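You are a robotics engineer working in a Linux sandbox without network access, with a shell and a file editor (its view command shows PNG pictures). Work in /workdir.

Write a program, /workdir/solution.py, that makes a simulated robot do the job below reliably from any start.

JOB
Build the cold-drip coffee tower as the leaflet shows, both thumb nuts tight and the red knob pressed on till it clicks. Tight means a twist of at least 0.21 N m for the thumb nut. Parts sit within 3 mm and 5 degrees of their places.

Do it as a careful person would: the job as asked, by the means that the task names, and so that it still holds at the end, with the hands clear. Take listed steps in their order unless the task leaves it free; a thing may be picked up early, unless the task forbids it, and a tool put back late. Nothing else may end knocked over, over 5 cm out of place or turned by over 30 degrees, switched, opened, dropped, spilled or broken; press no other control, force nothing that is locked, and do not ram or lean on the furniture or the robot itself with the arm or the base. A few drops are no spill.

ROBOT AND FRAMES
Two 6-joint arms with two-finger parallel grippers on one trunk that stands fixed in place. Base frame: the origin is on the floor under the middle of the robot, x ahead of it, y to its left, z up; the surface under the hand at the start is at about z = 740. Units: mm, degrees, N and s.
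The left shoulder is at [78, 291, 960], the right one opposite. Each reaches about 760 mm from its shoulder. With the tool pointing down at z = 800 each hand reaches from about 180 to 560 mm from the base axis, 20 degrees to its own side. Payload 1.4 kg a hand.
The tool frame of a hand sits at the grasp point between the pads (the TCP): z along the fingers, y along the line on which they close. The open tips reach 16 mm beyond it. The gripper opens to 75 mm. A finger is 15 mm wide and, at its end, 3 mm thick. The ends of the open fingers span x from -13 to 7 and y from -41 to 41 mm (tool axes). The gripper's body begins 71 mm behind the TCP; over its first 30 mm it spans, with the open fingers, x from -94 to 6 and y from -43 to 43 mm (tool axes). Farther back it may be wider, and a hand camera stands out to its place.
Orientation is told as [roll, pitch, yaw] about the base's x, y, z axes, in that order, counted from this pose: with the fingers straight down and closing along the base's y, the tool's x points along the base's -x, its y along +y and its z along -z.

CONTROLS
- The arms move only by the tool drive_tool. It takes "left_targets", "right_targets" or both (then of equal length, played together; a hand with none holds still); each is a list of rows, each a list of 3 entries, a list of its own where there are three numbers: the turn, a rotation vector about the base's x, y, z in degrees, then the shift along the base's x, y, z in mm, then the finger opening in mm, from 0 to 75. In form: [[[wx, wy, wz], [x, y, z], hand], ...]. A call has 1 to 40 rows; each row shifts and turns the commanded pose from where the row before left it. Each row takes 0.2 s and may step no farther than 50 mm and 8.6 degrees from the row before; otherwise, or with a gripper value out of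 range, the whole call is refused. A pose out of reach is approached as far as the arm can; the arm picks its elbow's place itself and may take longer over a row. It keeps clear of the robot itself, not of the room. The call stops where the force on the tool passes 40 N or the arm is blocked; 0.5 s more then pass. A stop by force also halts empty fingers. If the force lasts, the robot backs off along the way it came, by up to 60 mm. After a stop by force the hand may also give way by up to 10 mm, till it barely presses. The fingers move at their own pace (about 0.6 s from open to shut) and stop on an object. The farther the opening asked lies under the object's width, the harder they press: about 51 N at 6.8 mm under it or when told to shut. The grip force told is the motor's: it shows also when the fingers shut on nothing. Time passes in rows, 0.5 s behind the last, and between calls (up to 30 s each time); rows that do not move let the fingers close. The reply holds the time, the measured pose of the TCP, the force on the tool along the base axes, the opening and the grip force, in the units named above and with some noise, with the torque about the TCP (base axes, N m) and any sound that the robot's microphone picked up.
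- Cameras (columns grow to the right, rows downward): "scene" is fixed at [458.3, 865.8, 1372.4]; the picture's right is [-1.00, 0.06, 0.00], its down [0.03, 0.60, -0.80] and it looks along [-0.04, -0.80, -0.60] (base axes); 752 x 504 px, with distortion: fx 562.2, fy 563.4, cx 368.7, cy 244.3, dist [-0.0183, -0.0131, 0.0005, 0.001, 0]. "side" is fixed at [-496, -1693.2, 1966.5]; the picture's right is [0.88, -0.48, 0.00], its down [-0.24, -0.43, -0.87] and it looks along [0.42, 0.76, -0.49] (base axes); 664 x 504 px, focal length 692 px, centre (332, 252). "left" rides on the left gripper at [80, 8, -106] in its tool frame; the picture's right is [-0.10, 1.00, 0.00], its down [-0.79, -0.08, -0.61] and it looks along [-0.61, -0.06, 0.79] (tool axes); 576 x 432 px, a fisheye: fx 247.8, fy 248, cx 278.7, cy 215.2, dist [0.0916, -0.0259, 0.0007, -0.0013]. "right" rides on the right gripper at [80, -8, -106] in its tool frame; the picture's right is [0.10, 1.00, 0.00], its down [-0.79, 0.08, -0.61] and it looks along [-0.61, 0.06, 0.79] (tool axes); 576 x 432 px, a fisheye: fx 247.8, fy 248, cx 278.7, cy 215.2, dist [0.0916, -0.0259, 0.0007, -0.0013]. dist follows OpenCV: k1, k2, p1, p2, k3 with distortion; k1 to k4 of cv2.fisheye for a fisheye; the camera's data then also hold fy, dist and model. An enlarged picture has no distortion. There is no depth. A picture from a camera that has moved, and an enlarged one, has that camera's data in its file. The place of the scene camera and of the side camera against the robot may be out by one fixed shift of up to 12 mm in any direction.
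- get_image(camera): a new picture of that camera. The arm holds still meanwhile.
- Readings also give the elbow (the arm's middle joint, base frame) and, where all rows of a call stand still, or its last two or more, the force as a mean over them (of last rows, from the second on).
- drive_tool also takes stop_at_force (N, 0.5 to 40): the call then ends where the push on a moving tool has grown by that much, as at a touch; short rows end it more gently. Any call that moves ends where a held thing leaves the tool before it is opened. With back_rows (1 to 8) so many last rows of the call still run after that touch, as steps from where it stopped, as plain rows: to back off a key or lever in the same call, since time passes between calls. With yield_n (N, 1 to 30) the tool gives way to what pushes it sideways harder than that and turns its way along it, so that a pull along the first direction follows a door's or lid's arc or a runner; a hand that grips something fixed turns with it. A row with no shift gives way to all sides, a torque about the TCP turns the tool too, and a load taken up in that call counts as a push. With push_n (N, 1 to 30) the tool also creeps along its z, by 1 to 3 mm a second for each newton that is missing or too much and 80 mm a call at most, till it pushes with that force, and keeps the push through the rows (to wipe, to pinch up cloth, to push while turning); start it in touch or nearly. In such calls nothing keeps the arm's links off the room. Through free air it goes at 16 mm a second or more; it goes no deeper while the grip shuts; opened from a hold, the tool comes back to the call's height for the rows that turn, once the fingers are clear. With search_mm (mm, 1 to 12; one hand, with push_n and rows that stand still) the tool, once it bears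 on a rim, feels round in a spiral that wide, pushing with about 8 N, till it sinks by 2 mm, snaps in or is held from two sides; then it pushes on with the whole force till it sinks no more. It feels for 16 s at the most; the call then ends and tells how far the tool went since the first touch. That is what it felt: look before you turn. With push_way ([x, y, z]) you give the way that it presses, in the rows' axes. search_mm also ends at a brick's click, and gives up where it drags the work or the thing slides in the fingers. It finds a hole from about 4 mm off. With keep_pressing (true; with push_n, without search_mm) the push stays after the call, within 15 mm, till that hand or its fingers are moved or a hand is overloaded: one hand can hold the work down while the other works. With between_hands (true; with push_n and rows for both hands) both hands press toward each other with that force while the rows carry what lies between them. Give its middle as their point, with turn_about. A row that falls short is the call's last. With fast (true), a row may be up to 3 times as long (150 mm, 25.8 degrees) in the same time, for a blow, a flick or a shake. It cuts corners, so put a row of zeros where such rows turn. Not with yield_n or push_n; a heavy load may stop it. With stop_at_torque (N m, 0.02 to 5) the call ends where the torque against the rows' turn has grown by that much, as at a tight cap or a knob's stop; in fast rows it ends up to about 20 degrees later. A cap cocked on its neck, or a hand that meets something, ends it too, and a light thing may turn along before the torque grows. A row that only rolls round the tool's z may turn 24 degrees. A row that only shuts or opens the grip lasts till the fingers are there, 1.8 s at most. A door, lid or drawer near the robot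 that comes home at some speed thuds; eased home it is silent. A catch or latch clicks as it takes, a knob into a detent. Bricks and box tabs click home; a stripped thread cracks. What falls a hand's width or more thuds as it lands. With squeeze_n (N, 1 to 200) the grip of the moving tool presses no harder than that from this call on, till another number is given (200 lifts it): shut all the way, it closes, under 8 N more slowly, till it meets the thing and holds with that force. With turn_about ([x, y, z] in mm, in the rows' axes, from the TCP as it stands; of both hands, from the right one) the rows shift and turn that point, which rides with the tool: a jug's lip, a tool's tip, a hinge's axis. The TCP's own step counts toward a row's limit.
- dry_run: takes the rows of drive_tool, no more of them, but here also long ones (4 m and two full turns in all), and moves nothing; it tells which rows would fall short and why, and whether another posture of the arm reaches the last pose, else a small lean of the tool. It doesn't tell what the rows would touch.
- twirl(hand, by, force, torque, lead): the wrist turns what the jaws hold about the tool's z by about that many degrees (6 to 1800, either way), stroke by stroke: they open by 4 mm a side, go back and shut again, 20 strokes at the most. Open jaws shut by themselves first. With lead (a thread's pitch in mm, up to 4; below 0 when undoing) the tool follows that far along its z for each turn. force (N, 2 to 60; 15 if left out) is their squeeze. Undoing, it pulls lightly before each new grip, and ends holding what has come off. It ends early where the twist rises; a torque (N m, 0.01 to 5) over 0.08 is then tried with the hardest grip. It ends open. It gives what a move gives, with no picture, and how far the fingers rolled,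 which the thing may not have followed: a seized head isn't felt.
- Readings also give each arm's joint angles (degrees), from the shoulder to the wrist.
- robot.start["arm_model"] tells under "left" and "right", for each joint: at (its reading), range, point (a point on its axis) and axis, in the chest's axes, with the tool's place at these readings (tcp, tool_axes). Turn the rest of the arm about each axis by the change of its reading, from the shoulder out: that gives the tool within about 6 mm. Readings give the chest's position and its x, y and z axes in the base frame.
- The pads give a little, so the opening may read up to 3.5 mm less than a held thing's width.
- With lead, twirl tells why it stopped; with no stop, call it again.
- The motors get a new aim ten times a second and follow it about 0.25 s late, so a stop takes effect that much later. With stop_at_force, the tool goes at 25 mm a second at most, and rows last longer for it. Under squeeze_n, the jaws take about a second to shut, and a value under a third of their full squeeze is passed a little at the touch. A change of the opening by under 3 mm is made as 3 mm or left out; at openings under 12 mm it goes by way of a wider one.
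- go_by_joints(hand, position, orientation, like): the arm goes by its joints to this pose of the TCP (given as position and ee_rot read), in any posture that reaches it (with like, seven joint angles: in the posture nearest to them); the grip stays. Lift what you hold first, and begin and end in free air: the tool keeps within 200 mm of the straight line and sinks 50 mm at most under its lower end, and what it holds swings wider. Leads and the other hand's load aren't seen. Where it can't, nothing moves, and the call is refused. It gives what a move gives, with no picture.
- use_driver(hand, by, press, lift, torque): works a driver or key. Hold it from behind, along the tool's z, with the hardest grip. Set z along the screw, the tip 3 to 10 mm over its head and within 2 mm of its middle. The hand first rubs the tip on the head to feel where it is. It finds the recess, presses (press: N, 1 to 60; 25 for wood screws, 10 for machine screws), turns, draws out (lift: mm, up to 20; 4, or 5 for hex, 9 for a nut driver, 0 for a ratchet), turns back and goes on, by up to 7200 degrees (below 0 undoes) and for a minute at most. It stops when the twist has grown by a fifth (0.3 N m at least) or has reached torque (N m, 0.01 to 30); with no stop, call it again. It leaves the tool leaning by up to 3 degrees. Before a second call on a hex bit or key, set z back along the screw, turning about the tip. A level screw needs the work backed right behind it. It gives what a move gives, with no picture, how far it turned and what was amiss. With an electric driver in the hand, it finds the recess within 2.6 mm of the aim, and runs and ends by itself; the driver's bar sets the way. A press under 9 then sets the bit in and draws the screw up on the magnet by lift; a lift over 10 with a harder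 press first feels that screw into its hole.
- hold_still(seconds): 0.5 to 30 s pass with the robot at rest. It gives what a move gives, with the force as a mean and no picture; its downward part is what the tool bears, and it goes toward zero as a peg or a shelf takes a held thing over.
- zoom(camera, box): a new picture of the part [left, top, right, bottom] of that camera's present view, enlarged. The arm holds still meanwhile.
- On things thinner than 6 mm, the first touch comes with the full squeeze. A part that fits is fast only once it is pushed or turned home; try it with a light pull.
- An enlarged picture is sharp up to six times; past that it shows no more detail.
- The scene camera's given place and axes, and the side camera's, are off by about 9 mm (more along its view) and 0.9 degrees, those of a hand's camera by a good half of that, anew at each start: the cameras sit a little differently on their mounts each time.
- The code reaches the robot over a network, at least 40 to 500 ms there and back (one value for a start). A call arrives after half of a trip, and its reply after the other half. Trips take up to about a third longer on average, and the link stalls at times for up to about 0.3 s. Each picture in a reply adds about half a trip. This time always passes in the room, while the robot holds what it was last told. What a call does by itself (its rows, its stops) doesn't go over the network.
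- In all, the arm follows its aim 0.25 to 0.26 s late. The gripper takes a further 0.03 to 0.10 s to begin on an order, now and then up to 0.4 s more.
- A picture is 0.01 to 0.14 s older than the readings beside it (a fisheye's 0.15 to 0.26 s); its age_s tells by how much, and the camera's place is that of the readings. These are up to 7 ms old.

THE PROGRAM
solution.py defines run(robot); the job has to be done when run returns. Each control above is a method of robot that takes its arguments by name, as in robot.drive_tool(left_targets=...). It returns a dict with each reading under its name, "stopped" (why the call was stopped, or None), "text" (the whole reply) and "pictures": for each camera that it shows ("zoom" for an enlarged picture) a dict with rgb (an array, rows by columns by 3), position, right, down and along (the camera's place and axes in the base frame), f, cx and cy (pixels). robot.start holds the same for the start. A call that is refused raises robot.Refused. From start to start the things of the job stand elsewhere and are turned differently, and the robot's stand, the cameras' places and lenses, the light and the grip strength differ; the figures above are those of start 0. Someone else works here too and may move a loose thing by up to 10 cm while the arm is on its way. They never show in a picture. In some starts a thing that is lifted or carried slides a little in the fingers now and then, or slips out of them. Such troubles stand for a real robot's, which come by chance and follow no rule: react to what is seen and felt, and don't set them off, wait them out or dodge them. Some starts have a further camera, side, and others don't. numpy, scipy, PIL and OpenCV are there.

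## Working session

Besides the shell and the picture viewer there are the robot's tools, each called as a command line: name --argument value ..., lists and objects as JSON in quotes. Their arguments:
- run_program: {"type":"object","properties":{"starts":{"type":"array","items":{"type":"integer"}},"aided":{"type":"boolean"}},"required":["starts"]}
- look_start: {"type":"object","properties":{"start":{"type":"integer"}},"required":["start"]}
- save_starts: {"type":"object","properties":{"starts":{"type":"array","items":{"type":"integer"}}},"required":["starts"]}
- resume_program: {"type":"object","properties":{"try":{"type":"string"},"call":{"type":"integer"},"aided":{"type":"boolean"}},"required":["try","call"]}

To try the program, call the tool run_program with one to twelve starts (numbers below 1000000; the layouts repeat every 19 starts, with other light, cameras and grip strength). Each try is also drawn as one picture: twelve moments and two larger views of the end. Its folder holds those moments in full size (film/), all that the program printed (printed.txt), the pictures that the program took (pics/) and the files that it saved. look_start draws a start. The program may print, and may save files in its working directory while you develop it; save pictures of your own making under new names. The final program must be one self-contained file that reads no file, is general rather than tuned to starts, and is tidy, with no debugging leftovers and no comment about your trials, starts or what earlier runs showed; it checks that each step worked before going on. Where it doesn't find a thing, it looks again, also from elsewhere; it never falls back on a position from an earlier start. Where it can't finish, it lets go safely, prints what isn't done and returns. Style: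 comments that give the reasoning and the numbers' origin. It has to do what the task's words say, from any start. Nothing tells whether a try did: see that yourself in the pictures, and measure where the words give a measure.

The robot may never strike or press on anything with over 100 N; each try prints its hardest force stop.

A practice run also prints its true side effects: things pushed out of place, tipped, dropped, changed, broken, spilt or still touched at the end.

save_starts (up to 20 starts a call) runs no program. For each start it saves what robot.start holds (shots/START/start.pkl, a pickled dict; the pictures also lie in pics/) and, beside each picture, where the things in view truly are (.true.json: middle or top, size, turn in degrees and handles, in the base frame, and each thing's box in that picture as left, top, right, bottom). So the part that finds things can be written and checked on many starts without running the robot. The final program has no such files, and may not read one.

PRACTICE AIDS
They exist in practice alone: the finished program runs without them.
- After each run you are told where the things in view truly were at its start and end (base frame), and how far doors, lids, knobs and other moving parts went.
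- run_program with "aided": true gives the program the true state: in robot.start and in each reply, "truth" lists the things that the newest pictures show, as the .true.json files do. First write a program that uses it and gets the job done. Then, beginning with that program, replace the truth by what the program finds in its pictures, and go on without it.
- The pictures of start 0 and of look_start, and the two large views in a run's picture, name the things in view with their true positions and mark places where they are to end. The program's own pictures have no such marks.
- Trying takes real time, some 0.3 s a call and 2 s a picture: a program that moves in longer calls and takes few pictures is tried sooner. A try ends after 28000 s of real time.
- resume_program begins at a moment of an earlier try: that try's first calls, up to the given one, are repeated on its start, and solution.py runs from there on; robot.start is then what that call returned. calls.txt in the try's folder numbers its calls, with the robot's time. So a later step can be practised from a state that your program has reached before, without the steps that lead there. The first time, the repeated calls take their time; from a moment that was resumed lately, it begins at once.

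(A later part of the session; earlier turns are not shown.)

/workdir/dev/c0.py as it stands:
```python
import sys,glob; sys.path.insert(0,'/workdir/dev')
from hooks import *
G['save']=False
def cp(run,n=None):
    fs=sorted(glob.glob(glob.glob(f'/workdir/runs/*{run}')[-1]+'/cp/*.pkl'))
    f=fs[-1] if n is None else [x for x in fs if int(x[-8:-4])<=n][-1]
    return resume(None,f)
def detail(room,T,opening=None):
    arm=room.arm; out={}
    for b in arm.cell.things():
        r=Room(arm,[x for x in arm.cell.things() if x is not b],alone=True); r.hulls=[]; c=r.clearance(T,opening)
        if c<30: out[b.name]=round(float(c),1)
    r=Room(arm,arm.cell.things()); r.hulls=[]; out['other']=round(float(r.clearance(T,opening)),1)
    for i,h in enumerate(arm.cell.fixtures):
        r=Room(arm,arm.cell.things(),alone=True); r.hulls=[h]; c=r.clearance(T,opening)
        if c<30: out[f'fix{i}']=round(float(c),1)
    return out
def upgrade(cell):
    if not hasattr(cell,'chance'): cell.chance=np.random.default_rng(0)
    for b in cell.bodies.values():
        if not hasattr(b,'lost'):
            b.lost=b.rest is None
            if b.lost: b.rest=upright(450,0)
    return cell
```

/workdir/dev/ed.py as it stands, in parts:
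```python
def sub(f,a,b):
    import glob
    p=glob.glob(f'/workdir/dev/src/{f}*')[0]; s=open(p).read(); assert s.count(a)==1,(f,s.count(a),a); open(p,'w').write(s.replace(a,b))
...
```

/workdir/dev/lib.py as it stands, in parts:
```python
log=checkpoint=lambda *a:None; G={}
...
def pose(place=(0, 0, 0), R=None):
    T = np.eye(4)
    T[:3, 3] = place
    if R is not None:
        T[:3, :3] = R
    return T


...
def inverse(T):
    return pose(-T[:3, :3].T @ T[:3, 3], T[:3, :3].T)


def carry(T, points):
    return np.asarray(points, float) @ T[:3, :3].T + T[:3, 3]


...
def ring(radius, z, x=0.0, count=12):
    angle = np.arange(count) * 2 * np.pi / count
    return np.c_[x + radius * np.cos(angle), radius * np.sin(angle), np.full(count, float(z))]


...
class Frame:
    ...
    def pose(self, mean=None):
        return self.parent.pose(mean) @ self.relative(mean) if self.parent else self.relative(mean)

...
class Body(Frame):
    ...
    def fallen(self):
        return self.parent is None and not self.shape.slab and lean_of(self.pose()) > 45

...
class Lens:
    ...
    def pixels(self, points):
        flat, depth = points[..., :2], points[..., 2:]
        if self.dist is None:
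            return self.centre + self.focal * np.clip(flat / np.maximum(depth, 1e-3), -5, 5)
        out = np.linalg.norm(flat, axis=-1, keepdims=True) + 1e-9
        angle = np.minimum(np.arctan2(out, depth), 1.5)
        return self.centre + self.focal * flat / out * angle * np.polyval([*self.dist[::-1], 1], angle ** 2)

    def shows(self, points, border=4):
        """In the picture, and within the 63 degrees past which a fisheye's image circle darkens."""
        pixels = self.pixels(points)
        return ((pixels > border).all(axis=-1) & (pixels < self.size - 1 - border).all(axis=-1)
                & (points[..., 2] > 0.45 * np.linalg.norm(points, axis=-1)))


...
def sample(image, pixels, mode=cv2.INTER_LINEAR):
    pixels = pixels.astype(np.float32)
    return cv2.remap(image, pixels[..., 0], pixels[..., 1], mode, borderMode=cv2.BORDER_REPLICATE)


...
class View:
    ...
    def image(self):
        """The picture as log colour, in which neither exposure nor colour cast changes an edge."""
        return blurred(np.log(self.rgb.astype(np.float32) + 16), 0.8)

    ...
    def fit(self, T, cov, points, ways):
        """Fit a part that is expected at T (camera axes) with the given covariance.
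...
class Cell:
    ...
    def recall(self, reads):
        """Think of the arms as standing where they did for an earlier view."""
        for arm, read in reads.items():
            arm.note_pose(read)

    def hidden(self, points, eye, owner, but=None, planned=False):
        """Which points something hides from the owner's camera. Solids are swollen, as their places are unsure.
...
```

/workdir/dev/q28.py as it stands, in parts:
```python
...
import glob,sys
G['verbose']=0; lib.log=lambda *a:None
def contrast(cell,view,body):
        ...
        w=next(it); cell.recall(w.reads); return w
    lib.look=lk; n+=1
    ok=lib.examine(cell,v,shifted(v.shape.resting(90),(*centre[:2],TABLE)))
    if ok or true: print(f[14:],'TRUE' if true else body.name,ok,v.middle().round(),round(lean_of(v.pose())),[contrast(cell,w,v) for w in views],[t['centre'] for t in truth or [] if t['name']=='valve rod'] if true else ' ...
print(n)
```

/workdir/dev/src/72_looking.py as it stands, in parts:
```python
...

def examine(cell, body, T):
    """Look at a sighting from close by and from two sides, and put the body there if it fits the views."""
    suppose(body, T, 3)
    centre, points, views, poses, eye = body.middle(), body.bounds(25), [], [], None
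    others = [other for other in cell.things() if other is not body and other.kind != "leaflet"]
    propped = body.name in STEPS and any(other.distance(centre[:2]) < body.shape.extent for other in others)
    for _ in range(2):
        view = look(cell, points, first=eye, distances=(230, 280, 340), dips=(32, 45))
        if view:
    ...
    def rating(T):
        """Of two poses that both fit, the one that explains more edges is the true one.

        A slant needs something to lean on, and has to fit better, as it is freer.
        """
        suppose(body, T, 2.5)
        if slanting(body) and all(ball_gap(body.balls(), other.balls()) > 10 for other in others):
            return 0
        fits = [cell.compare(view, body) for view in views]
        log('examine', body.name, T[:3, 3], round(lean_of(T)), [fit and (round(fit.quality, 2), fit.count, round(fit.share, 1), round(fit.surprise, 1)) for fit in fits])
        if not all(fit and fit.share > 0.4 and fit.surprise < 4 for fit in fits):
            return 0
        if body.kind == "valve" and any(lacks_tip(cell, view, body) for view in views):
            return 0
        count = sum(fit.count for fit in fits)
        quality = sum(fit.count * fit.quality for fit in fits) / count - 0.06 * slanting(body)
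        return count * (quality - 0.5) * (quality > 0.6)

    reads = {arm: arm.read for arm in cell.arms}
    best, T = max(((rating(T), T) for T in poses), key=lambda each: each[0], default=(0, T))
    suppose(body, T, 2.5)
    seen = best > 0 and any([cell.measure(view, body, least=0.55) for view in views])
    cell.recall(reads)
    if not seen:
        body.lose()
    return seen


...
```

```bash
cd /workdir/dev; sed -e "s/G\['verbose'\]=0; lib.log=lambda \*a:None/G['verbose']=0; L=[]; lib.log=lambda *a:L.append(a)/" -e "s/    lib.look=lk; n+=1/    lib.look=lk; n+=1; L.clear()/" q28.py > q29.py; cat >> q29.py <<'E'
E
python3 - <<'E'
s=open('/workdir/dev/q29.py').read()
s=s.replace("flush=True)\nprint(n)","flush=True)\n    if ok:\n        for i,a in enumerate(L):\n            if a[0]=='tip': print('    ',L[i-1][2:] if L[i-1][0]!='tip' else '',a)\nprint(n)")
open('/workdir/dev/q29.py','w').write(s)
E
PYTHONPATH=.:$PYTHONPATH timeout 500 python3 q29.py 048 2 2>&1 | cut -c1-200 | tail -60
```

```text
     (array([447.46, -91.75, 742.69]), 45, [(0.67, 207, 1.0, 2.5), (0.66, 207, 1.0, 2.1)]) ('tip', False, 0.86)
      ('tip', False, 0.45)
     (array([ 443.55, -121.76,  768.78]), 105, [(0.74, 122, 0.7, 1.8), (0.54, 144, 0.9, 1.6)]) ('tip', False, -0.12)
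     (array([422.51, -80.75, 742.69]), 45, [(0.41, 207, 1.0, 3.6), (0.74, 197, 1.0, 3.2)]) ('tip', False, 0.36)
      ('tip', False, 0.5)
     (array([ 464.58, -136.1 ,  768.78]), 105, [(0.29, 106, 0.7, 1.0), (0.23, 113, 0.7, 1.9)]) ('tip', False, -0.37)
048_start77/cp/0123.examine long 1 True [349.  -9. 806.] 0 [(-1.12, -0.43), (-0.48, -0.29)] 
     (array([331.36,  40.69, 761.8 ]), 90, [(0.64, 130, 1.0, 2.0), (0.54, 128, 1.0, 1.5)]) ('tip', False, 0.32)
      ('tip', False, -0.04)
     (array([348.82,  62.72, 743.8 ]), 90, [(0.77, 77, 0.6, 2.1), (0.71, 70, 0.6, 1.8)]) ('tip', False, 0.63)
      ('tip', False, -0.04)
     (array([332.78,  59.6 , 768.78]), 105, [(0.81, 93, 0.7, 2.1), (0.56, 77, 0.6, 2.5)]) ('tip', False, 0.24)
     (array([344.63,  54.83, 743.67]), 75, [(0.58, 126, 1.0, 2.5), (0.65, 126, 1.0, 2.7)]) ('tip', False, 0.33)
      ('tip', False, -0.07)
     (array([338.48, -26.79, 743.8 ]), 90, [(0.58, 94, 0.7, 3.7), (0.74, 70, 0.6, 2.5)]) ('tip', True, 0.07)
      ('tip', True, 0.09)
     (array([325.37,  41.34, 761.8 ]), 90, [(0.49, 130, 1.0, 2.8), (0.53, 124, 1.0, 2.1)]) ('tip', False, 0.17)
     (array([344.45,  -7.16, 758.  ]), 0, [(0.4, 60, 0.4, 3.9), (0.85, 102, 0.7, 2.8)]) ('tip', False, 0.5)
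      ('tip', False, 0.51)
     (array([315.74, -20.93, 768.78]), 105, [(0.59, 139, 1.0, 3.9), (0.75, 123, 1.0, 3.2)]) ('tip', False, -0.03)
     (array([335.82,  28.43, 743.29]), 60, [(0.32, 113, 0.9, 1.2), (0.66, 155, 1.0, 3.7)]) ('tip', False, 0.82)
      ('tip', False, 0.11)
     (array([334.63,  37.33, 743.67]), 75, [(0.67, 117, 0.9, 2.1), (0.31, 130, 1.0, 3.2)]) ('tip', False, 0.04)
     (array([315.55, -55.01, 761.8 ]), 90, [(0.59, 142, 1.0, 1.5), (0.41, 124, 1.0, 1.7)]) ('tip', False, -0.39)
     (array([350.43,  69.47, 743.8 ]), 90, [(0.52, 82, 0.6, 3.3), (0.75, 65, 0.6, 1.3)]) ('tip', False, -0.01)
     (array([324.53, -55.66, 761.8 ]), 90, [(0.62, 142, 1.0, 3.6), (0.54, 121, 1.0, 1.4)]) ('tip', False, -0.08)
048_start78/cp/0063.examine lid True [342.  38. 746.] 88 [(-0.51, -0.33), (-0.27, -0.11)] 
     (array([300.98,  69.1 , 743.8 ]), 90, [(0.56, 113, 0.7, 3.0), (0.72, 117, 0.7, 3.5)]) ('tip', False, -0.06)
     (array([359.5 ,  -5.18, 761.79]), 90, [(0.27, 158, 0.9, 1.9), (0.37, 205, 1.0, 2.7)]) ('tip', False, 0.44)
      ('tip', False, -0.43)
     (array([312.19,  72.57, 743.67]), 75, [(0.15, 129, 0.8, 1.0), (0.65, 139, 0.8, 1.5)]) ('tip', True, 0.13)
      ('tip', True, 0.06)
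     (array([302.74,  65.06, 768.78]), 105, [(0.9, 143, 0.8, 1.8), (0.47, 148, 0.8, 3.7)]) ('tip', False, 0.02)
     (array([313.68,  71.61, 743.29]), 60, [(0.81, 137, 0.8, 1.1), (0.46, 158, 0.9, 3.9)]) ('tip', True, 0.09)
      ('tip', True, 0.35)
     (array([306.52,  71.17, 743.8 ]), 90, [(0.94, 146, 0.9, 2.1), (0.63, 140, 0.8, 1.9)]) ('tip', False, 0.26)
      ('tip', False, -0.02)
     (array([314.29,  47.46, 759.89]), 30, [(0.13, 84, 0.5, 2.0), (0.56, 106, 0.5, 3.1)]) ('tip', False, 0.11)
     (array([324.23,  40.6 , 758.98]), 15, [(0.13, 82, 0.4, 1.9), (0.34, 102, 0.5, 1.9)]) ('tip', False, 0.02)
     (array([371.79,   2.81, 743.8 ]), 90, [(0.83, 128, 0.7, 2.5), (0.69, 133, 0.7, 1.6)]) ('tip', True, -0.77)
      ('tip', True, -0.85)
     (array([313.27,  80.09, 761.79]), 90, [(0.08, 163, 0.9, 3.6), (0.31, 189, 1.0, 2.5)]) ('tip', False, 0.04)
     (array([378.55,  17.93, 743.8 ]), 90, [(0.18, 129, 0.8, 3.1), (0.18, 122, 0.8, 2.1)]) ('tip', True, -1.26)
      ('tip', True, -1.12)
     (array([366.25,  -5.26, 743.8 ]), 90, [(0.91, 157, 0.9, 2.9), (0.61, 154, 0.8, 2.5)]) ('tip', False, -0.41)
048_start79/cp/0085.examine short 1 True [505. 294. 743.] 90 [(-0.21, 0.29), (-0.2, -0.11)] 
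     (array([460.55, 325.39, 743.8 ]), 90, [(0.84, 142, 1.0, 3.9), (0.6, 144, 1.0, 4.0)]) ('tip', False, -0.15)
     (array([513.9 , 282.68, 740.  ]), 0, [(0.47, 112, 0.7, 2.4), (0.24, 74, 0.5, 0.8)]) ('tip', False, 0.53)
      ('tip', False, 0.24)
     (array([514.76, 290.08, 752.69]), 45, [(0.29, 66, 0.5, 2.7), (0.26, 150, 0.8, 2.8)]) ('tip', False, -0.16)
     (array([499.46, 285.32, 743.29]), 60, [(0.69, 207, 1.0, 1.4), (0.22, 181, 1.0, 2.8)]) ('tip', False, 0.18)
     (array([480.05, 338.89, 743.8 ]), 90, [(0.92, 88, 0.7, 3.3), (0.64, 101, 0.7, 0.4)]) ('tip', False, 0.08)
     (array([507.9 , 294.68, 740.  ]), 0, [(0.45, 118, 0.7, 2.0), (0.4, 83, 0.5, 1.5)]) ('tip', False, -0.38)
     (array([520.92, 277.25, 743.29]), 60, [(0.24, 149, 1.0, 2.2), (0.81, 188, 0.9, 2.2)]) ('tip', True, 0.42)
      ('tip', True, 0.14)
     (array([503.38, 302.44, 741.9 ]), 30, [(0.16, 87, 0.6, 1.1), (0.24, 60, 0.4, 2.0)]) ('tip', False, 0.22)
     (array([516.25, 245.97, 743.8 ]), 90, [(0.77, 148, 1.0, 2.2), (0.54, 157, 1.0, 2.0)]) ('tip', False, -0.58)
     (array([535.75, 259.47, 743.8 ]), 90, [(0.93, 99, 0.7, 3.1), (0.62, 114, 0.7, 1.1)]) ('tip', True, -0.1)
      ('tip', True, -0.81)
30
```

```bash
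cd /workdir/dev; cp src_v2/72_looking.py src/72_looking.py; cat > /tmp/e.py <<'E'
from ed import *
sub('72_looking','''def examine(cell, body, T):''','''def tip_agrees(cell, views, body):
    """Any straight edge passes for the valve rod's shaft, so its black tip has to show, unless it stands in a socket.

    The tip has a third of the shaft's brightness. Three quarters will do here, as the shaft may lie in shadow.
    """
    if body.kind != "valve":
        return True
    marks, contrasts = carry(body.pose(), np.array([ring(2.5, z) for z in (3, 8, 30, 45, 60, 75, 90)])), []
    for view in views:
        cell.recall(view.reads)
        camera = view.camera.pose()
        seen = carry(inverse(camera), marks)
        if (view.lens.shows(seen[0]) & ~cell.hidden(marks[0], camera[:3, 3], view.camera.parent, body)).mean() > 0.5:
            darkest = sample(view.image(), view.lens.pixels(seen)).mean(axis=2).min(axis=1)
            contrasts.append(np.median(darkest[2:]) - darkest[:2].min())
    log('tip', np.round(contrasts, 2))
    return min(contrasts) > 0.3 if contrasts else not body.fallen()


def examine(cell, body, T):''')
sub('72_looking','''        if not all(fit and fit.share > 0.4 and fit.surprise < 4 for fit in fits):''','''        if not all(fit and fit.share > 0.4 and fit.surprise < 4 for fit in fits) or not tip_agrees(cell, views, body):''')
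sub('72_looking','''for view in views])
    cell.recall(reads)''','''for view in views]) and tip_agrees(cell, views, body)
    cell.recall(reads)''')
E
PYTHONPATH=. python3 /tmp/e.py; cd ..; python3 dev/build.py; cd dev; PYTHONPATH=.:$PYTHONPATH timeout 500 python3 q28.py 048,047 2 2>&1 | cut -c1-200 | tail -30; grep -n "def fallen" -A5 src/*.py
```

```text
047_start71/cp/0061.examine long 1 True [414.  52. 788.] 0 [(0.54, 0.64), (0.65, 0.69)] 
73
src/30_chain.py:149:    def fallen(self):
src/30_chain.py-150-        return self.parent is None and not self.shape.slab and lean_of(self.pose()) > 45
src/30_chain.py-151-
src/30_chain.py-152-    def posture(self):
src/30_chain.py-153-        """Of the leans at which the thing can rest on level ground, the one nearest to its own."""
src/30_chain.py-154-        lean = lean_of(self.pose())
--
src/70_plan.py:79:def fallen_grips(body):
src/70_plan.py-80-    """Grips across the waist of a part that lies or stands on its head, with the fingertips 7 mm past its middle."""
src/70_plan.py-81-    waist, lean = body.shape.waist, body.posture()
src/70_plan.py-82-    middle = carry(body.shape.resting(lean), (0, 0, waist.middle))[2]
src/70_plan.py-83-    return grips((*ANY_TILT, 32, 55), max(middle - 7, 1), TIPS, 2 * waist.radius, (0, 0), None if lean == 180 else 0)
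src/70_plan.py-84-
```

run_program --starts '[110,111,112,113,114,115]' --aided true

```text
start 110: the program ran to its end; ended at 340 s after 138 calls; force stops 0; side effects: none; picture: runs/055_start110/film.png
truly, at the start (base frame, mm): dripper base middle [365.0, 100.0, 852.0], turned -98.0 degrees; long spacer middle [492.0, 425.0, 800.0], turned -90.0 degrees; short spacer middle [492.0, 325.0, 785.0], turned -90.0 degrees; walnut shelf middle [327.0, 282.0, 746.0], turned 148.0 degrees; long spacer middle [492.0, 375.0, 800.0], turned -90.0 degrees; short spacer middle [492.0, 275.0, 785.0], turned -90.0 degrees; walnut shelf middle [647.0, 215.0, 746.0], turned -69.0 degrees; coffee carafe middle [211.0, -25.0, 777.0], turned 166.0 degrees; filter cup middle [306.0, -63.0, 773.0], turned 146.0 degrees; mesh filter middle [496.0, 133.0, 754.0], turned 102.0 degrees; shower disc middle [367.0, -160.0, 748.0], turned 0.0 degrees; seat collar middle [418.0, -257.0, 748.0], turned -78.0 degrees; water reservoir middle [441.0, -72.0, 779.0], turned -15.0 degrees; valve rod middle [492.0, 225.0, 799.0], turned -90.0 degrees; reservoir lid middle [285.0, -310.0, 748.0], turned 64.0 degrees; thumb nut middle [232.0, 57.0, 747.0], turned 166.0 degrees
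truly, at the end (base frame, mm): dripper base middle [365.0, 100.0, 852.0], turned -98.0 degrees; long spacer middle [492.0, 425.0, 800.0], turned -90.0 degrees; short spacer middle [492.0, 325.0, 785.0], turned -90.0 degrees; walnut shelf middle [327.0, 282.0, 746.0], turned 148.0 degrees; long spacer middle [492.0, 375.0, 800.0], turned -90.0 degrees; short spacer middle [492.0, 275.0, 785.0], turned -90.0 degrees; walnut shelf middle [647.0, 215.0, 746.0], turned -69.0 degrees; coffee carafe middle [211.0, -25.0, 777.0], turned 166.0 degrees; filter cup middle [306.0, -63.0, 773.0], turned 146.0 degrees; mesh filter middle [496.0, 133.0, 754.0], turned 102.0 degrees; shower disc middle [367.0, -160.0, 748.0], turned 0.0 degrees; seat collar middle [418.0, -257.0, 748.0], turned -78.0 degrees; water reservoir middle [441.0, -72.0, 779.0], turned -15.0 degrees; valve rod middle [405.0, 105.0, 764.0], turned -103.0 degrees; reservoir lid middle [285.0, -310.0, 748.0], turned 64.0 degrees; thumb nut middle [232.0, 57.0, 747.0], turned 166.0 degrees

start 111: the program ran to its end; ended at 499 s after 227 calls; force stops 0; side effects: cd needle is still touched; picture: runs/055_start111/film.png
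truly, at the start (base frame, mm): dripper base middle [431.0, 72.0, 852.0], turned -96.0 degrees; long spacer middle [517.0, 417.0, 800.0], turned -66.0 degrees; short spacer middle [558.0, 326.0, 785.0], turned -66.0 degrees; walnut shelf middle [597.0, 123.0, 746.0], turned 17.0 degrees; long spacer middle [537.0, 372.0, 800.0], turned -66.0 degrees; short spacer middle [578.0, 280.0, 785.0], turned -66.0 degrees; walnut shelf middle [272.0, 126.0, 746.0], turned 103.0 degrees; coffee carafe middle [393.0, -346.0, 777.0], turned 177.0 degrees; filter cup middle [499.0, -260.0, 773.0], turned 134.0 degrees; mesh filter middle [431.0, -60.0, 754.0], turned -84.0 degrees; shower disc middle [507.0, -142.0, 748.0], turned 176.0 degrees; seat collar middle [405.0, -161.0, 748.0], turned -138.0 degrees; water reservoir middle [485.0, -383.0, 779.0], turned -142.0 degrees; valve rod middle [599.0, 235.0, 799.0], turned -66.0 degrees; reservoir lid middle [275.0, -46.0, 748.0], turned 64.0 degrees; thumb nut middle [323.0, 298.0, 747.0], turned -28.0 degrees
truly, at the end (base frame, mm): dripper base middle [431.0, 72.0, 852.0], turned -96.0 degrees; long spacer middle [515.0, 418.0, 800.0], turned -65.0 degrees; short spacer middle [437.0, 202.0, 775.0], turned -110.0 degrees; walnut shelf middle [597.0, 123.0, 746.0], turned 17.0 degrees; long spacer middle [398.0, 244.0, 790.0], turned -95.0 degrees; short spacer middle [577.0, 281.0, 785.0], turned -66.0 degrees; walnut shelf middle [271.0, 126.0, 746.0], turned 102.0 degrees; coffee carafe middle [393.0, -346.0, 777.0], turned 177.0 degrees; filter cup middle [499.0, -260.0, 773.0], turned 134.0 degrees; mesh filter middle [431.0, -60.0, 754.0], turned -84.0 degrees; shower disc middle [507.0, -142.0, 748.0], turned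 176.0 degrees; seat collar middle [405.0, -161.0, 748.0], turned -138.0 degrees; water reservoir middle [485.0, -383.0, 779.0], turned -142.0 degrees; valve rod middle [541.0, 79.0, 903.0], turned 65.0 degrees; reservoir lid middle [275.0, -46.0, 748.0], turned 64.0 degrees; thumb nut middle [323.0, 298.0, 747.0], turned -28.0 degrees

start 112: the program ran to its end; ended at 181 s after 95 calls; force stops 0; side effects: none; picture: runs/055_start112/film.png
truly, at the start (base frame, mm): dripper base middle [437.0, -130.0, 852.0], turned -90.0 degrees; long spacer middle [544.0, 189.0, 800.0], turned -72.0 degrees; short spacer middle [574.0, 94.0, 785.0], turned -72.0 degrees; walnut shelf middle [424.0, 92.0, 746.0], turned -93.0 degrees; long spacer middle [559.0, 141.0, 800.0], turned -72.0 degrees; short spacer middle [590.0, 46.0, 785.0], turned -72.0 degrees; walnut shelf middle [295.0, 130.0, 746.0], turned 112.0 degrees; coffee carafe middle [535.0, -364.0, 777.0], turned -19.0 degrees; filter cup middle [543.0, -183.0, 773.0], turned -26.0 degrees; mesh filter middle [629.0, -76.0, 754.0], turned 5.0 degrees; shower disc middle [453.0, -419.0, 748.0], turned -98.0 degrees; seat collar middle [435.0, -531.0, 748.0], turned 101.0 degrees; water reservoir middle [336.0, -253.0, 779.0], turned 1.0 degrees; valve rod middle [605.0, -1.0, 799.0], turned -72.0 degrees; reservoir lid middle [332.0, -377.0, 748.0], turned 24.0 degrees; thumb nut middle [288.0, -98.0, 747.0], turned 127.0 degrees
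truly, at the end (base frame, mm): dripper base middle [437.0, -130.0, 852.0], turned -90.0 degrees; long spacer middle [544.0, 189.0, 800.0], turned -72.0 degrees; short spacer middle [574.0, 94.0, 785.0], turned -72.0 degrees; walnut shelf middle [424.0, 92.0, 746.0], turned -93.0 degrees; long spacer middle [559.0, 141.0, 800.0], turned -72.0 degrees; short spacer middle [589.0, 46.0, 785.0], turned -72.0 degrees; walnut shelf middle [295.0, 130.0, 746.0], turned 112.0 degrees; coffee carafe middle [535.0, -364.0, 777.0], turned -19.0 degrees; filter cup middle [543.0, -183.0, 773.0], turned -26.0 degrees; mesh filter middle [629.0, -76.0, 754.0], turned 5.0 degrees; shower disc middle [453.0, -419.0, 748.0], turned -98.0 degrees; seat collar middle [435.0, -531.0, 748.0], turned 101.0 degrees; water reservoir middle [336.0, -253.0, 779.0], turned 1.0 degrees; valve rod middle [451.0, -338.0, 744.0], turned 99.0 degrees; reservoir lid middle [332.0, -377.0, 748.0], turned 24.0 degrees; thumb nut middle [288.0, -98.0, 747.0], turned 127.0 degrees

start 113: the program ran to its end; ended at 373 s after 176 calls; force stops 0; side effects: cd needle is still touched; picture: runs/055_start113/film.png
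truly, at the start (base frame, mm): dripper base middle [398.0, -16.0, 852.0], turned -22.0 degrees; long spacer middle [480.0, 334.0, 800.0], turned -92.0 degrees; short spacer middle [476.0, 234.0, 785.0], turned -92.0 degrees; walnut shelf middle [561.0, 102.0, 746.0], turned 87.0 degrees; long spacer middle [478.0, 284.0, 800.0], turned -92.0 degrees; short spacer middle [474.0, 184.0, 785.0], turned -92.0 degrees; walnut shelf middle [291.0, 181.0, 746.0], turned -123.0 degrees; coffee carafe middle [411.0, -367.0, 777.0], turned -62.0 degrees; filter cup middle [576.0, -47.0, 773.0], turned 67.0 degrees; mesh filter middle [353.0, -177.0, 754.0], turned 70.0 degrees; shower disc middle [342.0, -268.0, 748.0], turned 31.0 degrees; seat collar middle [242.0, -264.0, 748.0], turned 161.0 degrees; water reservoir middle [356.0, -499.0, 779.0], turned -156.0 degrees; valve rod middle [472.0, 134.0, 799.0], turned -92.0 degrees; reservoir lid middle [246.0, -128.0, 748.0], turned -78.0 degrees; thumb nut middle [402.0, 199.0, 747.0], turned -121.0 degrees
truly, at the end (base frame, mm): dripper base middle [398.0, -16.0, 852.0], turned -22.0 degrees; long spacer middle [480.0, 334.0, 800.0], turned -92.0 degrees; short spacer middle [476.0, 234.0, 785.0], turned -92.0 degrees; walnut shelf middle [561.0, 102.0, 746.0], turned 87.0 degrees; long spacer middle [478.0, 284.0, 800.0], turned -92.0 degrees; short spacer middle [474.0, 184.0, 785.0], turned -92.0 degrees; walnut shelf middle [291.0, 181.0, 746.0], turned -123.0 degrees; coffee carafe middle [411.0, -367.0, 777.0], turned -62.0 degrees; filter cup middle [576.0, -47.0, 773.0], turned 67.0 degrees; mesh filter middle [350.0, -178.0, 754.0], turned 72.0 degrees; shower disc middle [342.0, -268.0, 748.0], turned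 31.0 degrees; seat collar middle [242.0, -264.0, 748.0], turned 161.0 degrees; water reservoir middle [356.0, -499.0, 779.0], turned -156.0 degrees; valve rod middle [519.0, -194.0, 879.0], turned -29.0 degrees; reservoir lid middle [246.0, -128.0, 748.0], turned -78.0 degrees; thumb nut middle [403.0, 197.0, 747.0], turned -121.0 degrees

start 114: the program ran to its end; ended at 410 s after 191 calls; force stops 0; side effects: none; picture: runs/055_start114/film.png
truly, at the start (base frame, mm): dripper base middle [381.0, 41.0, 852.0], turned -92.0 degrees; long spacer middle [570.0, 311.0, 800.0], turned -67.0 degrees; short spacer middle [609.0, 219.0, 785.0], turned -67.0 degrees; walnut shelf middle [433.0, 332.0, 746.0], turned -93.0 degrees; long spacer middle [589.0, 265.0, 800.0], turned -67.0 degrees; short spacer middle [628.0, 173.0, 785.0], turned -67.0 degrees; walnut shelf middle [212.0, 304.0, 746.0], turned 80.0 degrees; coffee carafe middle [263.0, 16.0, 777.0], turned 3.0 degrees; filter cup middle [350.0, -361.0, 773.0], turned -100.0 degrees; mesh filter middle [255.0, -249.0, 754.0], turned -115.0 degrees; shower disc middle [488.0, -273.0, 748.0], turned -101.0 degrees; seat collar middle [476.0, -358.0, 748.0], turned -3.0 degrees; water reservoir middle [442.0, -139.0, 779.0], turned -32.0 degrees; valve rod middle [648.0, 127.0, 799.0], turned -67.0 degrees; reservoir lid middle [339.0, -104.0, 748.0], turned 123.0 degrees; thumb nut middle [660.0, 437.0, 747.0], turned 158.0 degrees
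truly, at the end (base frame, mm): dripper base middle [385.0, 40.0, 852.0], turned -90.0 degrees; long spacer middle [570.0, 311.0, 800.0], turned -67.0 degrees; short spacer middle [609.0, 219.0, 785.0], turned -67.0 degrees; walnut shelf middle [433.0, 332.0, 746.0], turned -93.0 degrees; long spacer middle [589.0, 265.0, 800.0], turned -67.0 degrees; short spacer middle [628.0, 173.0, 785.0], turned -67.0 degrees; walnut shelf middle [210.0, 344.0, 746.0], turned 80.0 degrees; coffee carafe middle [263.0, 16.0, 777.0], turned 3.0 degrees; filter cup middle [350.0, -361.0, 773.0], turned -100.0 degrees; mesh filter middle [255.0, -249.0, 754.0], turned -115.0 degrees; shower disc middle [488.0, -273.0, 748.0], turned -101.0 degrees; seat collar middle [476.0, -358.0, 748.0], turned -3.0 degrees; water reservoir middle [442.0, -139.0, 779.0], turned -32.0 degrees; valve rod middle [499.0, -29.0, 789.0], turned -22.0 degrees; reservoir lid middle [339.0, -104.0, 748.0], turned 123.0 degrees; thumb nut middle [660.0, 437.0, 747.0], turned 158.0 degrees

start 115: the program ran to its end; ended at 423 s after 202 calls; force stops 0; side effects: none; picture: runs/055_start115/film.png
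truly, at the start (base frame, mm): dripper base middle [388.0, -67.0, 852.0], turned 94.0 degrees; long spacer middle [688.0, 201.0, 800.0], turned -106.0 degrees; short spacer middle [660.0, 105.0, 785.0], turned -106.0 degrees; walnut shelf middle [485.0, 146.0, 746.0], turned -89.0 degrees; long spacer middle [674.0, 153.0, 800.0], turned -106.0 degrees; short spacer middle [646.0, 57.0, 785.0], turned -106.0 degrees; walnut shelf middle [359.0, 214.0, 746.0], turned -94.0 degrees; coffee carafe middle [522.0, -110.0, 777.0], turned 167.0 degrees; filter cup middle [535.0, -292.0, 773.0], turned -86.0 degrees; mesh filter middle [490.0, -208.0, 754.0], turned 55.0 degrees; shower disc middle [271.0, -357.0, 748.0], turned 27.0 degrees; seat collar middle [391.0, -324.0, 748.0], turned 128.0 degrees; water reservoir middle [501.0, -464.0, 779.0], turned 177.0 degrees; valve rod middle [632.0, 9.0, 799.0], turned -106.0 degrees; reservoir lid middle [390.0, -225.0, 748.0], turned 79.0 degrees; thumb nut middle [288.0, -19.0, 747.0], turned -8.0 degrees
truly, at the end (base frame, mm): dripper base middle [388.0, -67.0, 852.0], turned 94.0 degrees; long spacer middle [688.0, 201.0, 800.0], turned -106.0 degrees; short spacer middle [661.0, 105.0, 785.0], turned -106.0 degrees; walnut shelf middle [485.0, 146.0, 746.0], turned -89.0 degrees; long spacer middle [675.0, 153.0, 800.0], turned -106.0 degrees; short spacer middle [647.0, 57.0, 785.0], turned -106.0 degrees; walnut shelf middle [360.0, 213.0, 746.0], turned -94.0 degrees; coffee carafe middle [522.0, -110.0, 777.0], turned 167.0 degrees; filter cup middle [535.0, -292.0, 773.0], turned -86.0 degrees; mesh filter middle [490.0, -208.0, 754.0], turned 55.0 degrees; shower disc middle [271.0, -357.0, 748.0],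 turned 27.0 degrees; seat collar middle [391.0, -324.0, 748.0], turned 128.0 degrees; water reservoir middle [501.0, -464.0, 779.0], turned 177.0 degrees; valve rod middle [547.0, 33.0, 744.0], turned -60.0 degrees; reservoir lid middle [390.0, -225.0, 748.0], turned 79.0 degrees; thumb nut middle [288.0, -19.0, 747.0], turned -8.0 degrees
```

```bash
cd /workdir; for s in 110 111 112 113 114 115; do echo "== $s"; grep -E "TROUBLE|DONE|dropping|found|sighting|SLIP|STOPPED|pick up|meeting|relocate" runs/055_start$s/log.txt | cut -c1-210; done
```

```text
== 110
[53 t86 r234] dropping [348.39  99.34 935.04] 5.201086710929906
[57 t92 r242] sighting valve [358.1  101.75 761.8 ] 90 0.33
[61 t105 r256] found valve [392.93 111.74 774.92] 103 truth [([405.0, 105.0, 764.0], -104.0, 101)] base [([365.0, 100.0, 852.0], -98.0, 0)]
[61 t105 r257] pick up valve 0 (Grip(tilt=5, tip=1, pad=(1.5, 0, 12), width=7.6, offset=(0, 0), turn=0), 1.1530101041472562)
[76 t136 r273] TROUBLE valve the fingers did not close well on the valve truth [([405.0, 105.0, 764.0], -103.0, 101)] base [([365.0, 100.0, 852.0], -98.0, 0)]
[78 t141 r278] sighting valve [356.27 107.9  761.8 ] 90 0.32
[82 t154 r290] found valve [396.02 112.94 774.5 ] 103 truth [([405.0, 105.0, 764.0], -103.0, 101)] base [([365.0, 100.0, 852.0], -98.0, 0)]
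[82 t154 r291] pick up valve 0 (Grip(tilt=5, tip=1, pad=(1.5, 0, 12), width=7.6, offset=(0, 0), turn=0), 1.0555415838769875)
[97 t182 r308] TROUBLE valve the fingers did not close well on the valve truth [([405.0, 105.0, 764.0], -103.0, 101)] base [([365.0, 100.0, 852.0], -98.0, 0)]
[99 t187 r313] sighting valve [313.71 102.1  743.8 ] 90 0.35
[103 t201 r331] sighting valve [357.37 102.36 761.8 ] 90 0.3
[109 t225 r351] sighting valve [321.54 152.77 743.8 ] 90 0.33
[113 t237 r363] sighting valve [339.62  92.36 758.  ] 0 0.2
[117 t251 r375] sighting valve [330.62 194.36 740.  ] 0 0.17
[121 t264 r387] sighting valve [375.62 134.36 758.  ] 0 0.16
[127 t286 r408] sighting valve [158.92 215.98 743.8 ] 90 0.38
[138 t340 r463] sighting valve [166.03 193.87 743.8 ] 90 0.25
[138 t340 r463] TROUBLE valve test limit truth [([405.0, 105.0, 764.0], -103.0, 101)] base [([365.0, 100.0, 852.0], -98.0, 0)]
[138 t340 r463] TROUBLE valve GIVEN UP truth [([405.0, 105.0, 764.0], -103.0, 101)] base [([365.0, 100.0, 852.0], -98.0, 0)]
== 111
[52 t80 r193] dropping [ 353.21 -164.42  937.9 ] 11.16997945503114
[57 t96 r203] sighting valve [ 272.85 -224.45  743.8 ] 90 0.64
[61 t110 r216] found valve [ 314.83 -188.73  745.4 ] 89 truth [([322.0, -188.0, 744.0], -58.0, 90)] base [([431.0, 72.0, 852.0], -96.0, 0)]
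[61 t110 r222] pick up valve 0 (Grip(tilt=5, tip=1, pad=(1.5, 0, 12), width=7.6, offset=(0, 0), turn=0), 31.755857587900493)
[72 t131 r237] meeting [371.28 -76.04 907.25] [ 15.04  26.85  88.67  55.24 -42.84  42.9 ] Grip(tilt=45, tip=77, pad=(-1, 0, 7), width=8, offset=(0, 0), turn=None) [-56.54   9.37 130.44 -22.28   4.07  96.4 ]
[89 t166 r266] DONE valve [372.49 -63.59 901.21] ['left'] truth [([372.0, -67.0, 897.0], -173.0, 73)] base [([431.0, 72.0, 852.0], -96.0, 0)]
[90 t173 r272] dropping [503.48 289.37 885.14] 5.723259363254409
[95 t185 r282] sighting valve [511.45 294.89 753.8 ] 90 0.38
[99 t195 r292] sighting valve [588.95 395.48 753.8 ] 90 0.32
[103 t208 r305] found valve [552.26 343.67 752.43] 92 truth [([555.0, 352.0, 754.0], -35.0, 90)] base [([431.0, 72.0, 852.0], -96.0, 0)]
[103 t208 r307] relocate short 2 [555.09 323.56] [440. 200.] 0.0 23.437826471156924 left (Grip(tilt=55, tip=45, pad=(-3, 0, 3), width=18, offset=(0, 0), turn=None), 30, -15)
[123 t244 r333] relocate long 1 [541.09 370.87] [400. 240.] 0.0 25.35524218899324 left (Grip(tilt=35, tip=73, pad=(-3, 0, 3), width=18, offset=(0, 0), turn=None), 15, -15)
[140 t275 r355] STOPPED drive_tool stopped in row 5 (left hand): the force on the tool changed by as much as was asked; the commanded pose now lies on the row's line, as far along as the tool got
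[143 t278 r359] pick up valve 0 (Grip(tilt=5, tip=1, pad=(1.5, 0, 12), width=7.6, offset=(0, 0), turn=0), 54.108001547073286)
[158 t302 r382] meeting [563.41 189.37 872.49] [ -3.33  31.13 112.21 -28.96  40.96  69.87] Grip(tilt=35, tip=77, pad=(-1, 0, 7), width=8, offset=(0, 0), turn=None) [ 31.91  62.09  63.35 -32.9  -49.16 -24.93]
[177 t344 r441] DONE valve [571.99 199.   863.82] ['right'] truth [([574.0, 196.0, 860.0], 155.0, 55)] base [([431.0, 72.0, 852.0], -96.0, 0)]
[178 t351 r449] dropping [344.91 -19.12 911.1 ] 6.483255930807046
[183 t364 r463] sighting valve [303.81  -5.48 743.8 ] 90 0.59
[188 t382 r483] sighting valve [454.75 -24.08 761.79] 90 0.48
[193 t403 r507] sighting valve [299.72   5.77 740.  ] 0 0.31
[198 t423 r532] found valve [313.14  38.36 748.28] 89 truth [([317.0, 42.0, 744.0], -12.0, 90)] base [([431.0, 72.0, 852.0], -96.0, 0)]
[198 t423 r541] pick up valve 0 (Grip(tilt=5, tip=1, pad=(1.5, 0, 12), width=7.6, offset=(0, 0), turn=0), 77.66008246586875)
[209 t460 r575] meeting [538.91  54.22 892.45] [ 26.61  47.75  61.44  21.95 -44.91 -31.4 ] Grip(tilt=45, tip=77, pad=(-1, 0, 7), width=8, offset=(0, 0), turn=None) [-16.89  22.81  84.47  26.81   4.57 -50.17]
[227 t498 r633] DONE valve [545.53  72.82 902.79] ['left'] truth [([541.0, 79.0, 903.0], 65.0, 35)] base [([431.0, 72.0, 852.0], -96.0, 0)]
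== 112
[54 t84 r137] dropping [ 370.15 -226.99  935.47] 1.4653496385520064
[59 t100 r151] sighting valve [ 398.12 -304.42  743.8 ] 90 0.69
[63 t111 r166] found valve [ 443.84 -296.69  745.99] 90 truth [([438.0, -295.0, 744.0], -81.0, 90)] base [([437.0, -130.0, 852.0], -90.0, 0)]
[63 t111 r180] pick up valve 0 (Grip(tilt=20, tip=1, pad=(1.5, 0, 12), width=7.6, offset=(0, 0), turn=0), 8.576141509344922)
[72 t131 r191] STOPPED drive_tool stopped in row 1 (right hand): the held thing left the tool; the commanded pose is now the measured one
[74 t134 r192] TROUBLE valve the fingers did not close well on the valve truth [([438.0, -296.0, 744.0], -81.0, 90)] base [([437.0, -130.0, 852.0], -90.0, 0)]
[76 t138 r198] sighting valve [ 397.55 -301.74  743.8 ] 90 0.7
[80 t147 r207] found valve [ 442.3  -298.36  744.56] 91 truth [([438.0, -296.0, 744.0], -81.0, 90)] base [([437.0, -130.0, 852.0], -90.0, 0)]
[80 t147 r211] pick up valve 0 (Grip(tilt=20, tip=1, pad=(1.5, 0, 12), width=7.6, offset=(0, 0), turn=0), 8.470985785245858)
[83 t158 r217] TROUBLE valve the valve has been moved truth [([452.0, -346.0, 744.0], 99.0, 90)] base [([437.0, -130.0, 852.0], -90.0, 0)]
[83 t158 r223] pick up valve 0 (Grip(tilt=20, tip=1, pad=(1.5, 0, 12), width=7.6, offset=(0, 0), turn=0), 8.864522333246214)
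[95 t181 r236] TROUBLE valve the fingers did not close well on the valve truth [([451.0, -338.0, 744.0], 99.0, 90)] base [([437.0, -130.0, 852.0], -90.0, 0)]
[95 t181 r236] TROUBLE valve GIVEN UP truth [([451.0, -338.0, 744.0], 99.0, 90)] base [([437.0, -130.0, 852.0], -90.0, 0)]
== 113
[54 t84 r180] dropping [ 354.81 -163.17  868.69] 12.15539694527517
[59 t100 r190] sighting valve [ 389.49 -148.19  743.8 ] 90 0.67
[63 t110 r199] found valve [ 429.88 -144.46  745.76] 90 truth [([438.0, -146.0, 744.0], -83.0, 90)] base [([398.0, -16.0, 852.0], -22.0, 0)]
[63 t110 r211] pick up valve 0 (Grip(tilt=5, tip=1, pad=(1.5, 0, 12), width=7.6, offset=(0, 0), turn=0), 7.459303469770447)
[78 t141 r229] meeting [429.48 194.47 860.47] [ 49.94  48.69  61.7   15.75 -20.42 -24.43] Grip(tilt=35, tip=77, pad=(-1, 0, 7), width=8, offset=(0, 0), turn=None) [  5.25  13.23 109.59  28.1   27.22 -40.07]
[94 t177 r263] DONE valve [426.98 201.77 858.71] ['left'] truth [([435.0, 202.0, 854.0], -102.0, 42)] base [([398.0, -16.0, 852.0], -22.0, 0)]
[95 t181 r266] dropping [379.14 237.33 999.22] 12.894990012066213
[100 t198 r278] sighting valve [397.78 211.89 743.8 ] 90 0.4
[104 t209 r293] found valve [419.19 170.29 763.98] 94 truth [([423.0, 170.0, 757.0], -145.0, 93)] base [([398.0, -16.0, 852.0], -22.0, 0)]
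[104 t209 r303] pick up valve 0 (Grip(tilt=42, tip=1, pad=(1.5, 0, 12), width=7.6, offset=(0, 0), turn=0), -60.48772327586052)
[118 t239 r323] meeting [ 350.26 -185.89  871.11] [-60.71  41.03 102.99 -44.    -1.54  21.12] Grip(tilt=45, tip=77, pad=(-1, 0, 7), width=8, offset=(0, 0), turn=None) [ -2.18   3.73 111.46  49.24 -15.13  59.9 ]
[136 t278 r352] DONE valve [ 354.95 -192.09  865.87] ['right'] truth [([360.0, -197.0, 860.0], 170.0, 55)] base [([398.0, -16.0, 852.0], -22.0, 0)]
[137 t282 r355] dropping [ 381.22 -200.25  927.47] 12.400606460099018
[142 t296 r363] sighting valve [ 383.35 -194.48  743.8 ] 90 0.71
[146 t306 r374] found valve [ 424.49 -204.07  745.95] 90 truth [([432.0, -206.0, 744.0], -98.0, 90)] base [([398.0, -16.0, 852.0], -22.0, 0)]
[146 t306 r383] pick up valve 0 (Grip(tilt=5, tip=1, pad=(1.5, 0, 12), width=7.6, offset=(0, 0), turn=0), -8.114769458701886)
[156 t330 r406] meeting [ 511.29 -200.9   889.57] [  3.36  16.2  113.36  -0.71 -39.19 -71.62] Grip(tilt=35, tip=77, pad=(-1, 0, 7), width=8, offset=(0, 0), turn=None) [-32.84  58.66  56.04  -4.48  66.    55.75]
[176 t373 r472] DONE valve [ 516.42 -192.42  881.76] ['left'] truth [([519.0, -194.0, 879.0], -29.0, 52)] base [([398.0, -16.0, 852.0], -22.0, 0)]
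== 114
[55 t78 r121] dropping [ 413.93   39.94 1008.61] 14.180447460644682
[59 t85 r129] sighting valve [365.91  71.36 757.99] 0 0.47
[63 t95 r142] found valve [366.65  67.4  768.63] 85 truth [([365.0, 61.0, 766.0], -120.0, 86)] base [([381.0, 41.0, 852.0], -92.0, 0)]
[63 t95 r147] pick up valve 0 (Grip(tilt=5, tip=1, pad=(1.5, 0, 12), width=7.6, offset=(0, 0), turn=0), -30.662336177313477)
[75 t121 r168] meeting [381.42 206.04 913.26] [  3.21  18.26  96.4   60.33  35.82 -37.92] Grip(tilt=45, tip=77, pad=(-1, 0, 7), width=8, offset=(0, 0), turn=None) [ 59.44  26.41 112.59 -31.54 -15.37 -89.08]
[93 t161 r205] DONE valve [356.09 173.41 915.96] ['right'] truth [([361.0, 178.0, 907.0], -43.0, 72)] base [([385.0, 40.0, 852.0], -89.0, 0)]
[94 t169 r212] dropping [336.81 103.15 911.62] 1.7643514065249415
[99 t184 r223] sighting valve [430.58 135.76 743.8 ] 90 0.28
[105 t200 r239] sighting valve [327.11  57.68 761.79] 90 0.36
[109 t209 r253] sighting valve [331.21  -8.44 761.79] 90 0.31
[113 t219 r264] sighting valve [364.18  27.7  757.99] 0 0.17
[119 t235 r279] sighting valve [433.46   4.05 761.79] 90 0.34
[127 t261 r302] sighting valve [244.59 291.51 743.8 ] 90 0.7
[131 t274 r314] found valve [287.43 311.39 746.2 ] 91 truth [([286.0, 303.0, 744.0], 116.0, 90)] base [([385.0, 40.0, 852.0], -89.0, 0)]
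[131 t274 r315] pick up valve 0 (Grip(tilt=-10, tip=1, pad=(1.5, 0, 12), width=7.6, offset=(0, 0), turn=0), 25.787236232489022)
[143 t293 r332] meeting [ 531.65 -147.21  871.62] [-35.81  56.7   61.07  -6.31  41.52  28.11] Grip(tilt=45, tip=77, pad=(-1, 0, 7), width=8, offset=(0, 0), turn=None) [  3.72  23.71  95.89  18.32 -44.54 -53.91]
[161 t331 r364] DONE valve [ 530.08 -164.46  868.86] ['right'] truth [([529.0, -164.0, 866.0], 69.0, 16)] base [([385.0, 40.0, 852.0], -89.0, 0)]
[162 t338 r369] dropping [ 339.35   21.54 1014.2 ] 8.592127010512673
[167 t354 r379] sighting valve [341.53  34.71 761.79] 90 0.67
[171 t366 r391] found valve [337.64  79.8  763.06] 89 truth [([337.0, 75.0, 762.0], 1.0, 90)] base [([385.0, 40.0, 852.0], -89.0, 0)]
[171 t366 r392] relocate valve [338.79  31.32] [500. -20.] 0.0 14.855204680505404 left (Grip(tilt=55, tip=77, pad=(-1, 0, 7), width=8, offset=(0, 0), turn=None), 0, -30)
[191 t410 r435] DONE valve [497.28 -19.7  788.5 ] [] truth [([499.0, -29.0, 789.0], -22.0, 0)] base [([385.0, 40.0, 852.0], -90.0, 0)]
== 115
[55 t77 r128] dropping [467.57  93.62 941.2 ] 13.809899832864785
[60 t87 r138] sighting valve [414.96  88.56 743.8 ] 90 0.63
[64 t98 r154] found valve [406.48 132.51 742.1 ] 90 truth [([416.0, 136.0, 744.0], -169.0, 90)] base [([388.0, -67.0, 852.0], 94.0, 0)]
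[64 t98 r175] pick up valve 0 (Grip(tilt=5, tip=1, pad=(1.5, 0, 12), width=7.6, offset=(0, 0), turn=0), -78.6680081228618)
[75 t124 r196] meeting [442.84 212.22 875.26] [ -3.23  15.66 102.65  37.44   9.17 -76.  ] Grip(tilt=45, tip=77, pad=(-1, 0, 7), width=8, offset=(0, 0), turn=None) [ 55.78  47.85  98.01 -46.42  27.93 106.22]
[76 t132 r201] STOPPED drive_tool stopped in row 19 (left hand): the held thing left the tool; the commanded pose is now the measured one
[76 t132 r201] SLIP valve [460.94 227.57 845.59] 0.0 truth [([413.0, 208.0, 753.0], -101.0, 85)] base [([388.0, -67.0, 852.0], 94.0, 0)]
[76 t132 r201] TROUBLE valve the valve slipped out of the fingers truth [([413.0, 208.0, 753.0], -101.0, 85)] base [([388.0, -67.0, 852.0], 94.0, 0)]
[78 t135 r205] sighting valve [354.47 171.38 743.8 ] 90 0.57
[82 t144 r216] sighting valve [375.78 193.6  743.8 ] 90 0.5
[86 t154 r228] found valve [401.42 207.83 755.29] 77 truth [([412.0, 209.0, 751.0], -74.0, 81)] base [([388.0, -67.0, 852.0], 94.0, 0)]
[86 t154 r228] relocate valve [442.73 230.95] [420. 200.] 0.0 12.719585745883787 left (Grip(tilt=35, tip=77, pad=(-1, 0, 7), width=8, offset=(0, 0), turn=None), -135, -15)
[91 t165 r235] TROUBLE valve the valve is not where it was truth [([412.0, 209.0, 751.0], -74.0, 81)] base [([388.0, -67.0, 852.0], 94.0, 0)]
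[93 t170 r240] sighting valve [345.57 178.99 743.8 ] 90 0.55
[97 t182 r251] sighting valve [455.34 254.58 743.8 ] 90 0.47
[101 t193 r263] found valve [400.2  208.47 754.13] 81 truth [([412.0, 209.0, 751.0], -74.0, 81)] base [([388.0, -67.0, 852.0], 94.0, 0)]
[101 t193 r263] relocate valve [440.62 234.19] [420. 200.] 0.0 12.94322394644739 left (Grip(tilt=45, tip=77, pad=(-1, 0, 7), width=8, offset=(0, 0), turn=None), -135, -15)
[119 t228 r291] STOPPED drive_tool stopped in row 5 (left hand): the force on the tool changed by as much as was asked; the commanded pose now lies on the row's line, as far along as the tool got
[122 t231 r294] DONE valve [423.67 198.46 788.5 ] [] truth [([442.0, 199.0, 789.0], 1.0, 0)] base [([388.0, -67.0, 852.0], 94.0, 0)]
[133 t248 r308] dropping [510.3  100.21 882.35] 9.972027871026295
[137 t255 r314] sighting valve [582.84  31.24 743.8 ] 90 0.64
[141 t264 r327] found valve [549.18   2.44 741.45] 92 truth [([560.0, 6.0, 744.0], -60.0, 90)] base [([388.0, -67.0, 852.0], 94.0, 0)]
[141 t264 r331] pick up valve 0 (Grip(tilt=32, tip=1, pad=(1.5, 0, 12), width=7.6, offset=(0, 0), turn=0), 32.5715865912712)
[155 t297 r349] TROUBLE valve the fingers did not close well on the valve truth [([561.0, 6.0, 744.0], -60.0, 90)] base [([388.0, -67.0, 852.0], 94.0, 0)]
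[158 t311 r358] sighting valve [582.17  33.47 743.8 ] 90 0.61
[162 t320 r368] sighting valve [609.17  48.47 743.8 ] 90 0.42
[166 t331 r378] found valve [542.95  11.1  757.77] 73 truth [([561.0, 6.0, 744.0], -60.0, 90)] base [([388.0, -67.0, 852.0], 94.0, 0)]
[166 t331 r379] pick up valve 0 (Grip(tilt=42, tip=1, pad=(1.5, 0, 12), width=7.6, offset=(0, 0), turn=0), 12.580016588266318)
[181 t364 r396] TROUBLE valve the fingers did not close well on the valve truth [([563.0, 2.0, 744.0], -58.0, 90)] base [([388.0, -67.0, 852.0], 94.0, 0)]
[184 t376 r406] sighting valve [492.57 -33.63 743.8 ] 90 0.6
[189 t398 r429] found valve [543.84  -3.67 744.94] 89 truth [([563.0, 2.0, 744.0], -58.0, 90)] base [([388.0, -67.0, 852.0], 94.0, 0)]
[189 t398 r431] pick up valve 0 (Grip(tilt=32, tip=1, pad=(1.5, 0, 12), width=7.6, offset=(0, 0), turn=0), 31.599174808875432)
[202 t423 r454] TROUBLE valve the fingers did not close well on the valve truth [([547.0, 33.0, 744.0], -60.0, 90)] base [([388.0, -67.0, 852.0], 94.0, 0)]
[202 t423 r454] TROUBLE valve GIVEN UP truth [([547.0, 33.0, 744.0], -60.0, 90)] base [([388.0, -67.0, 852.0], 94.0, 0)]
```

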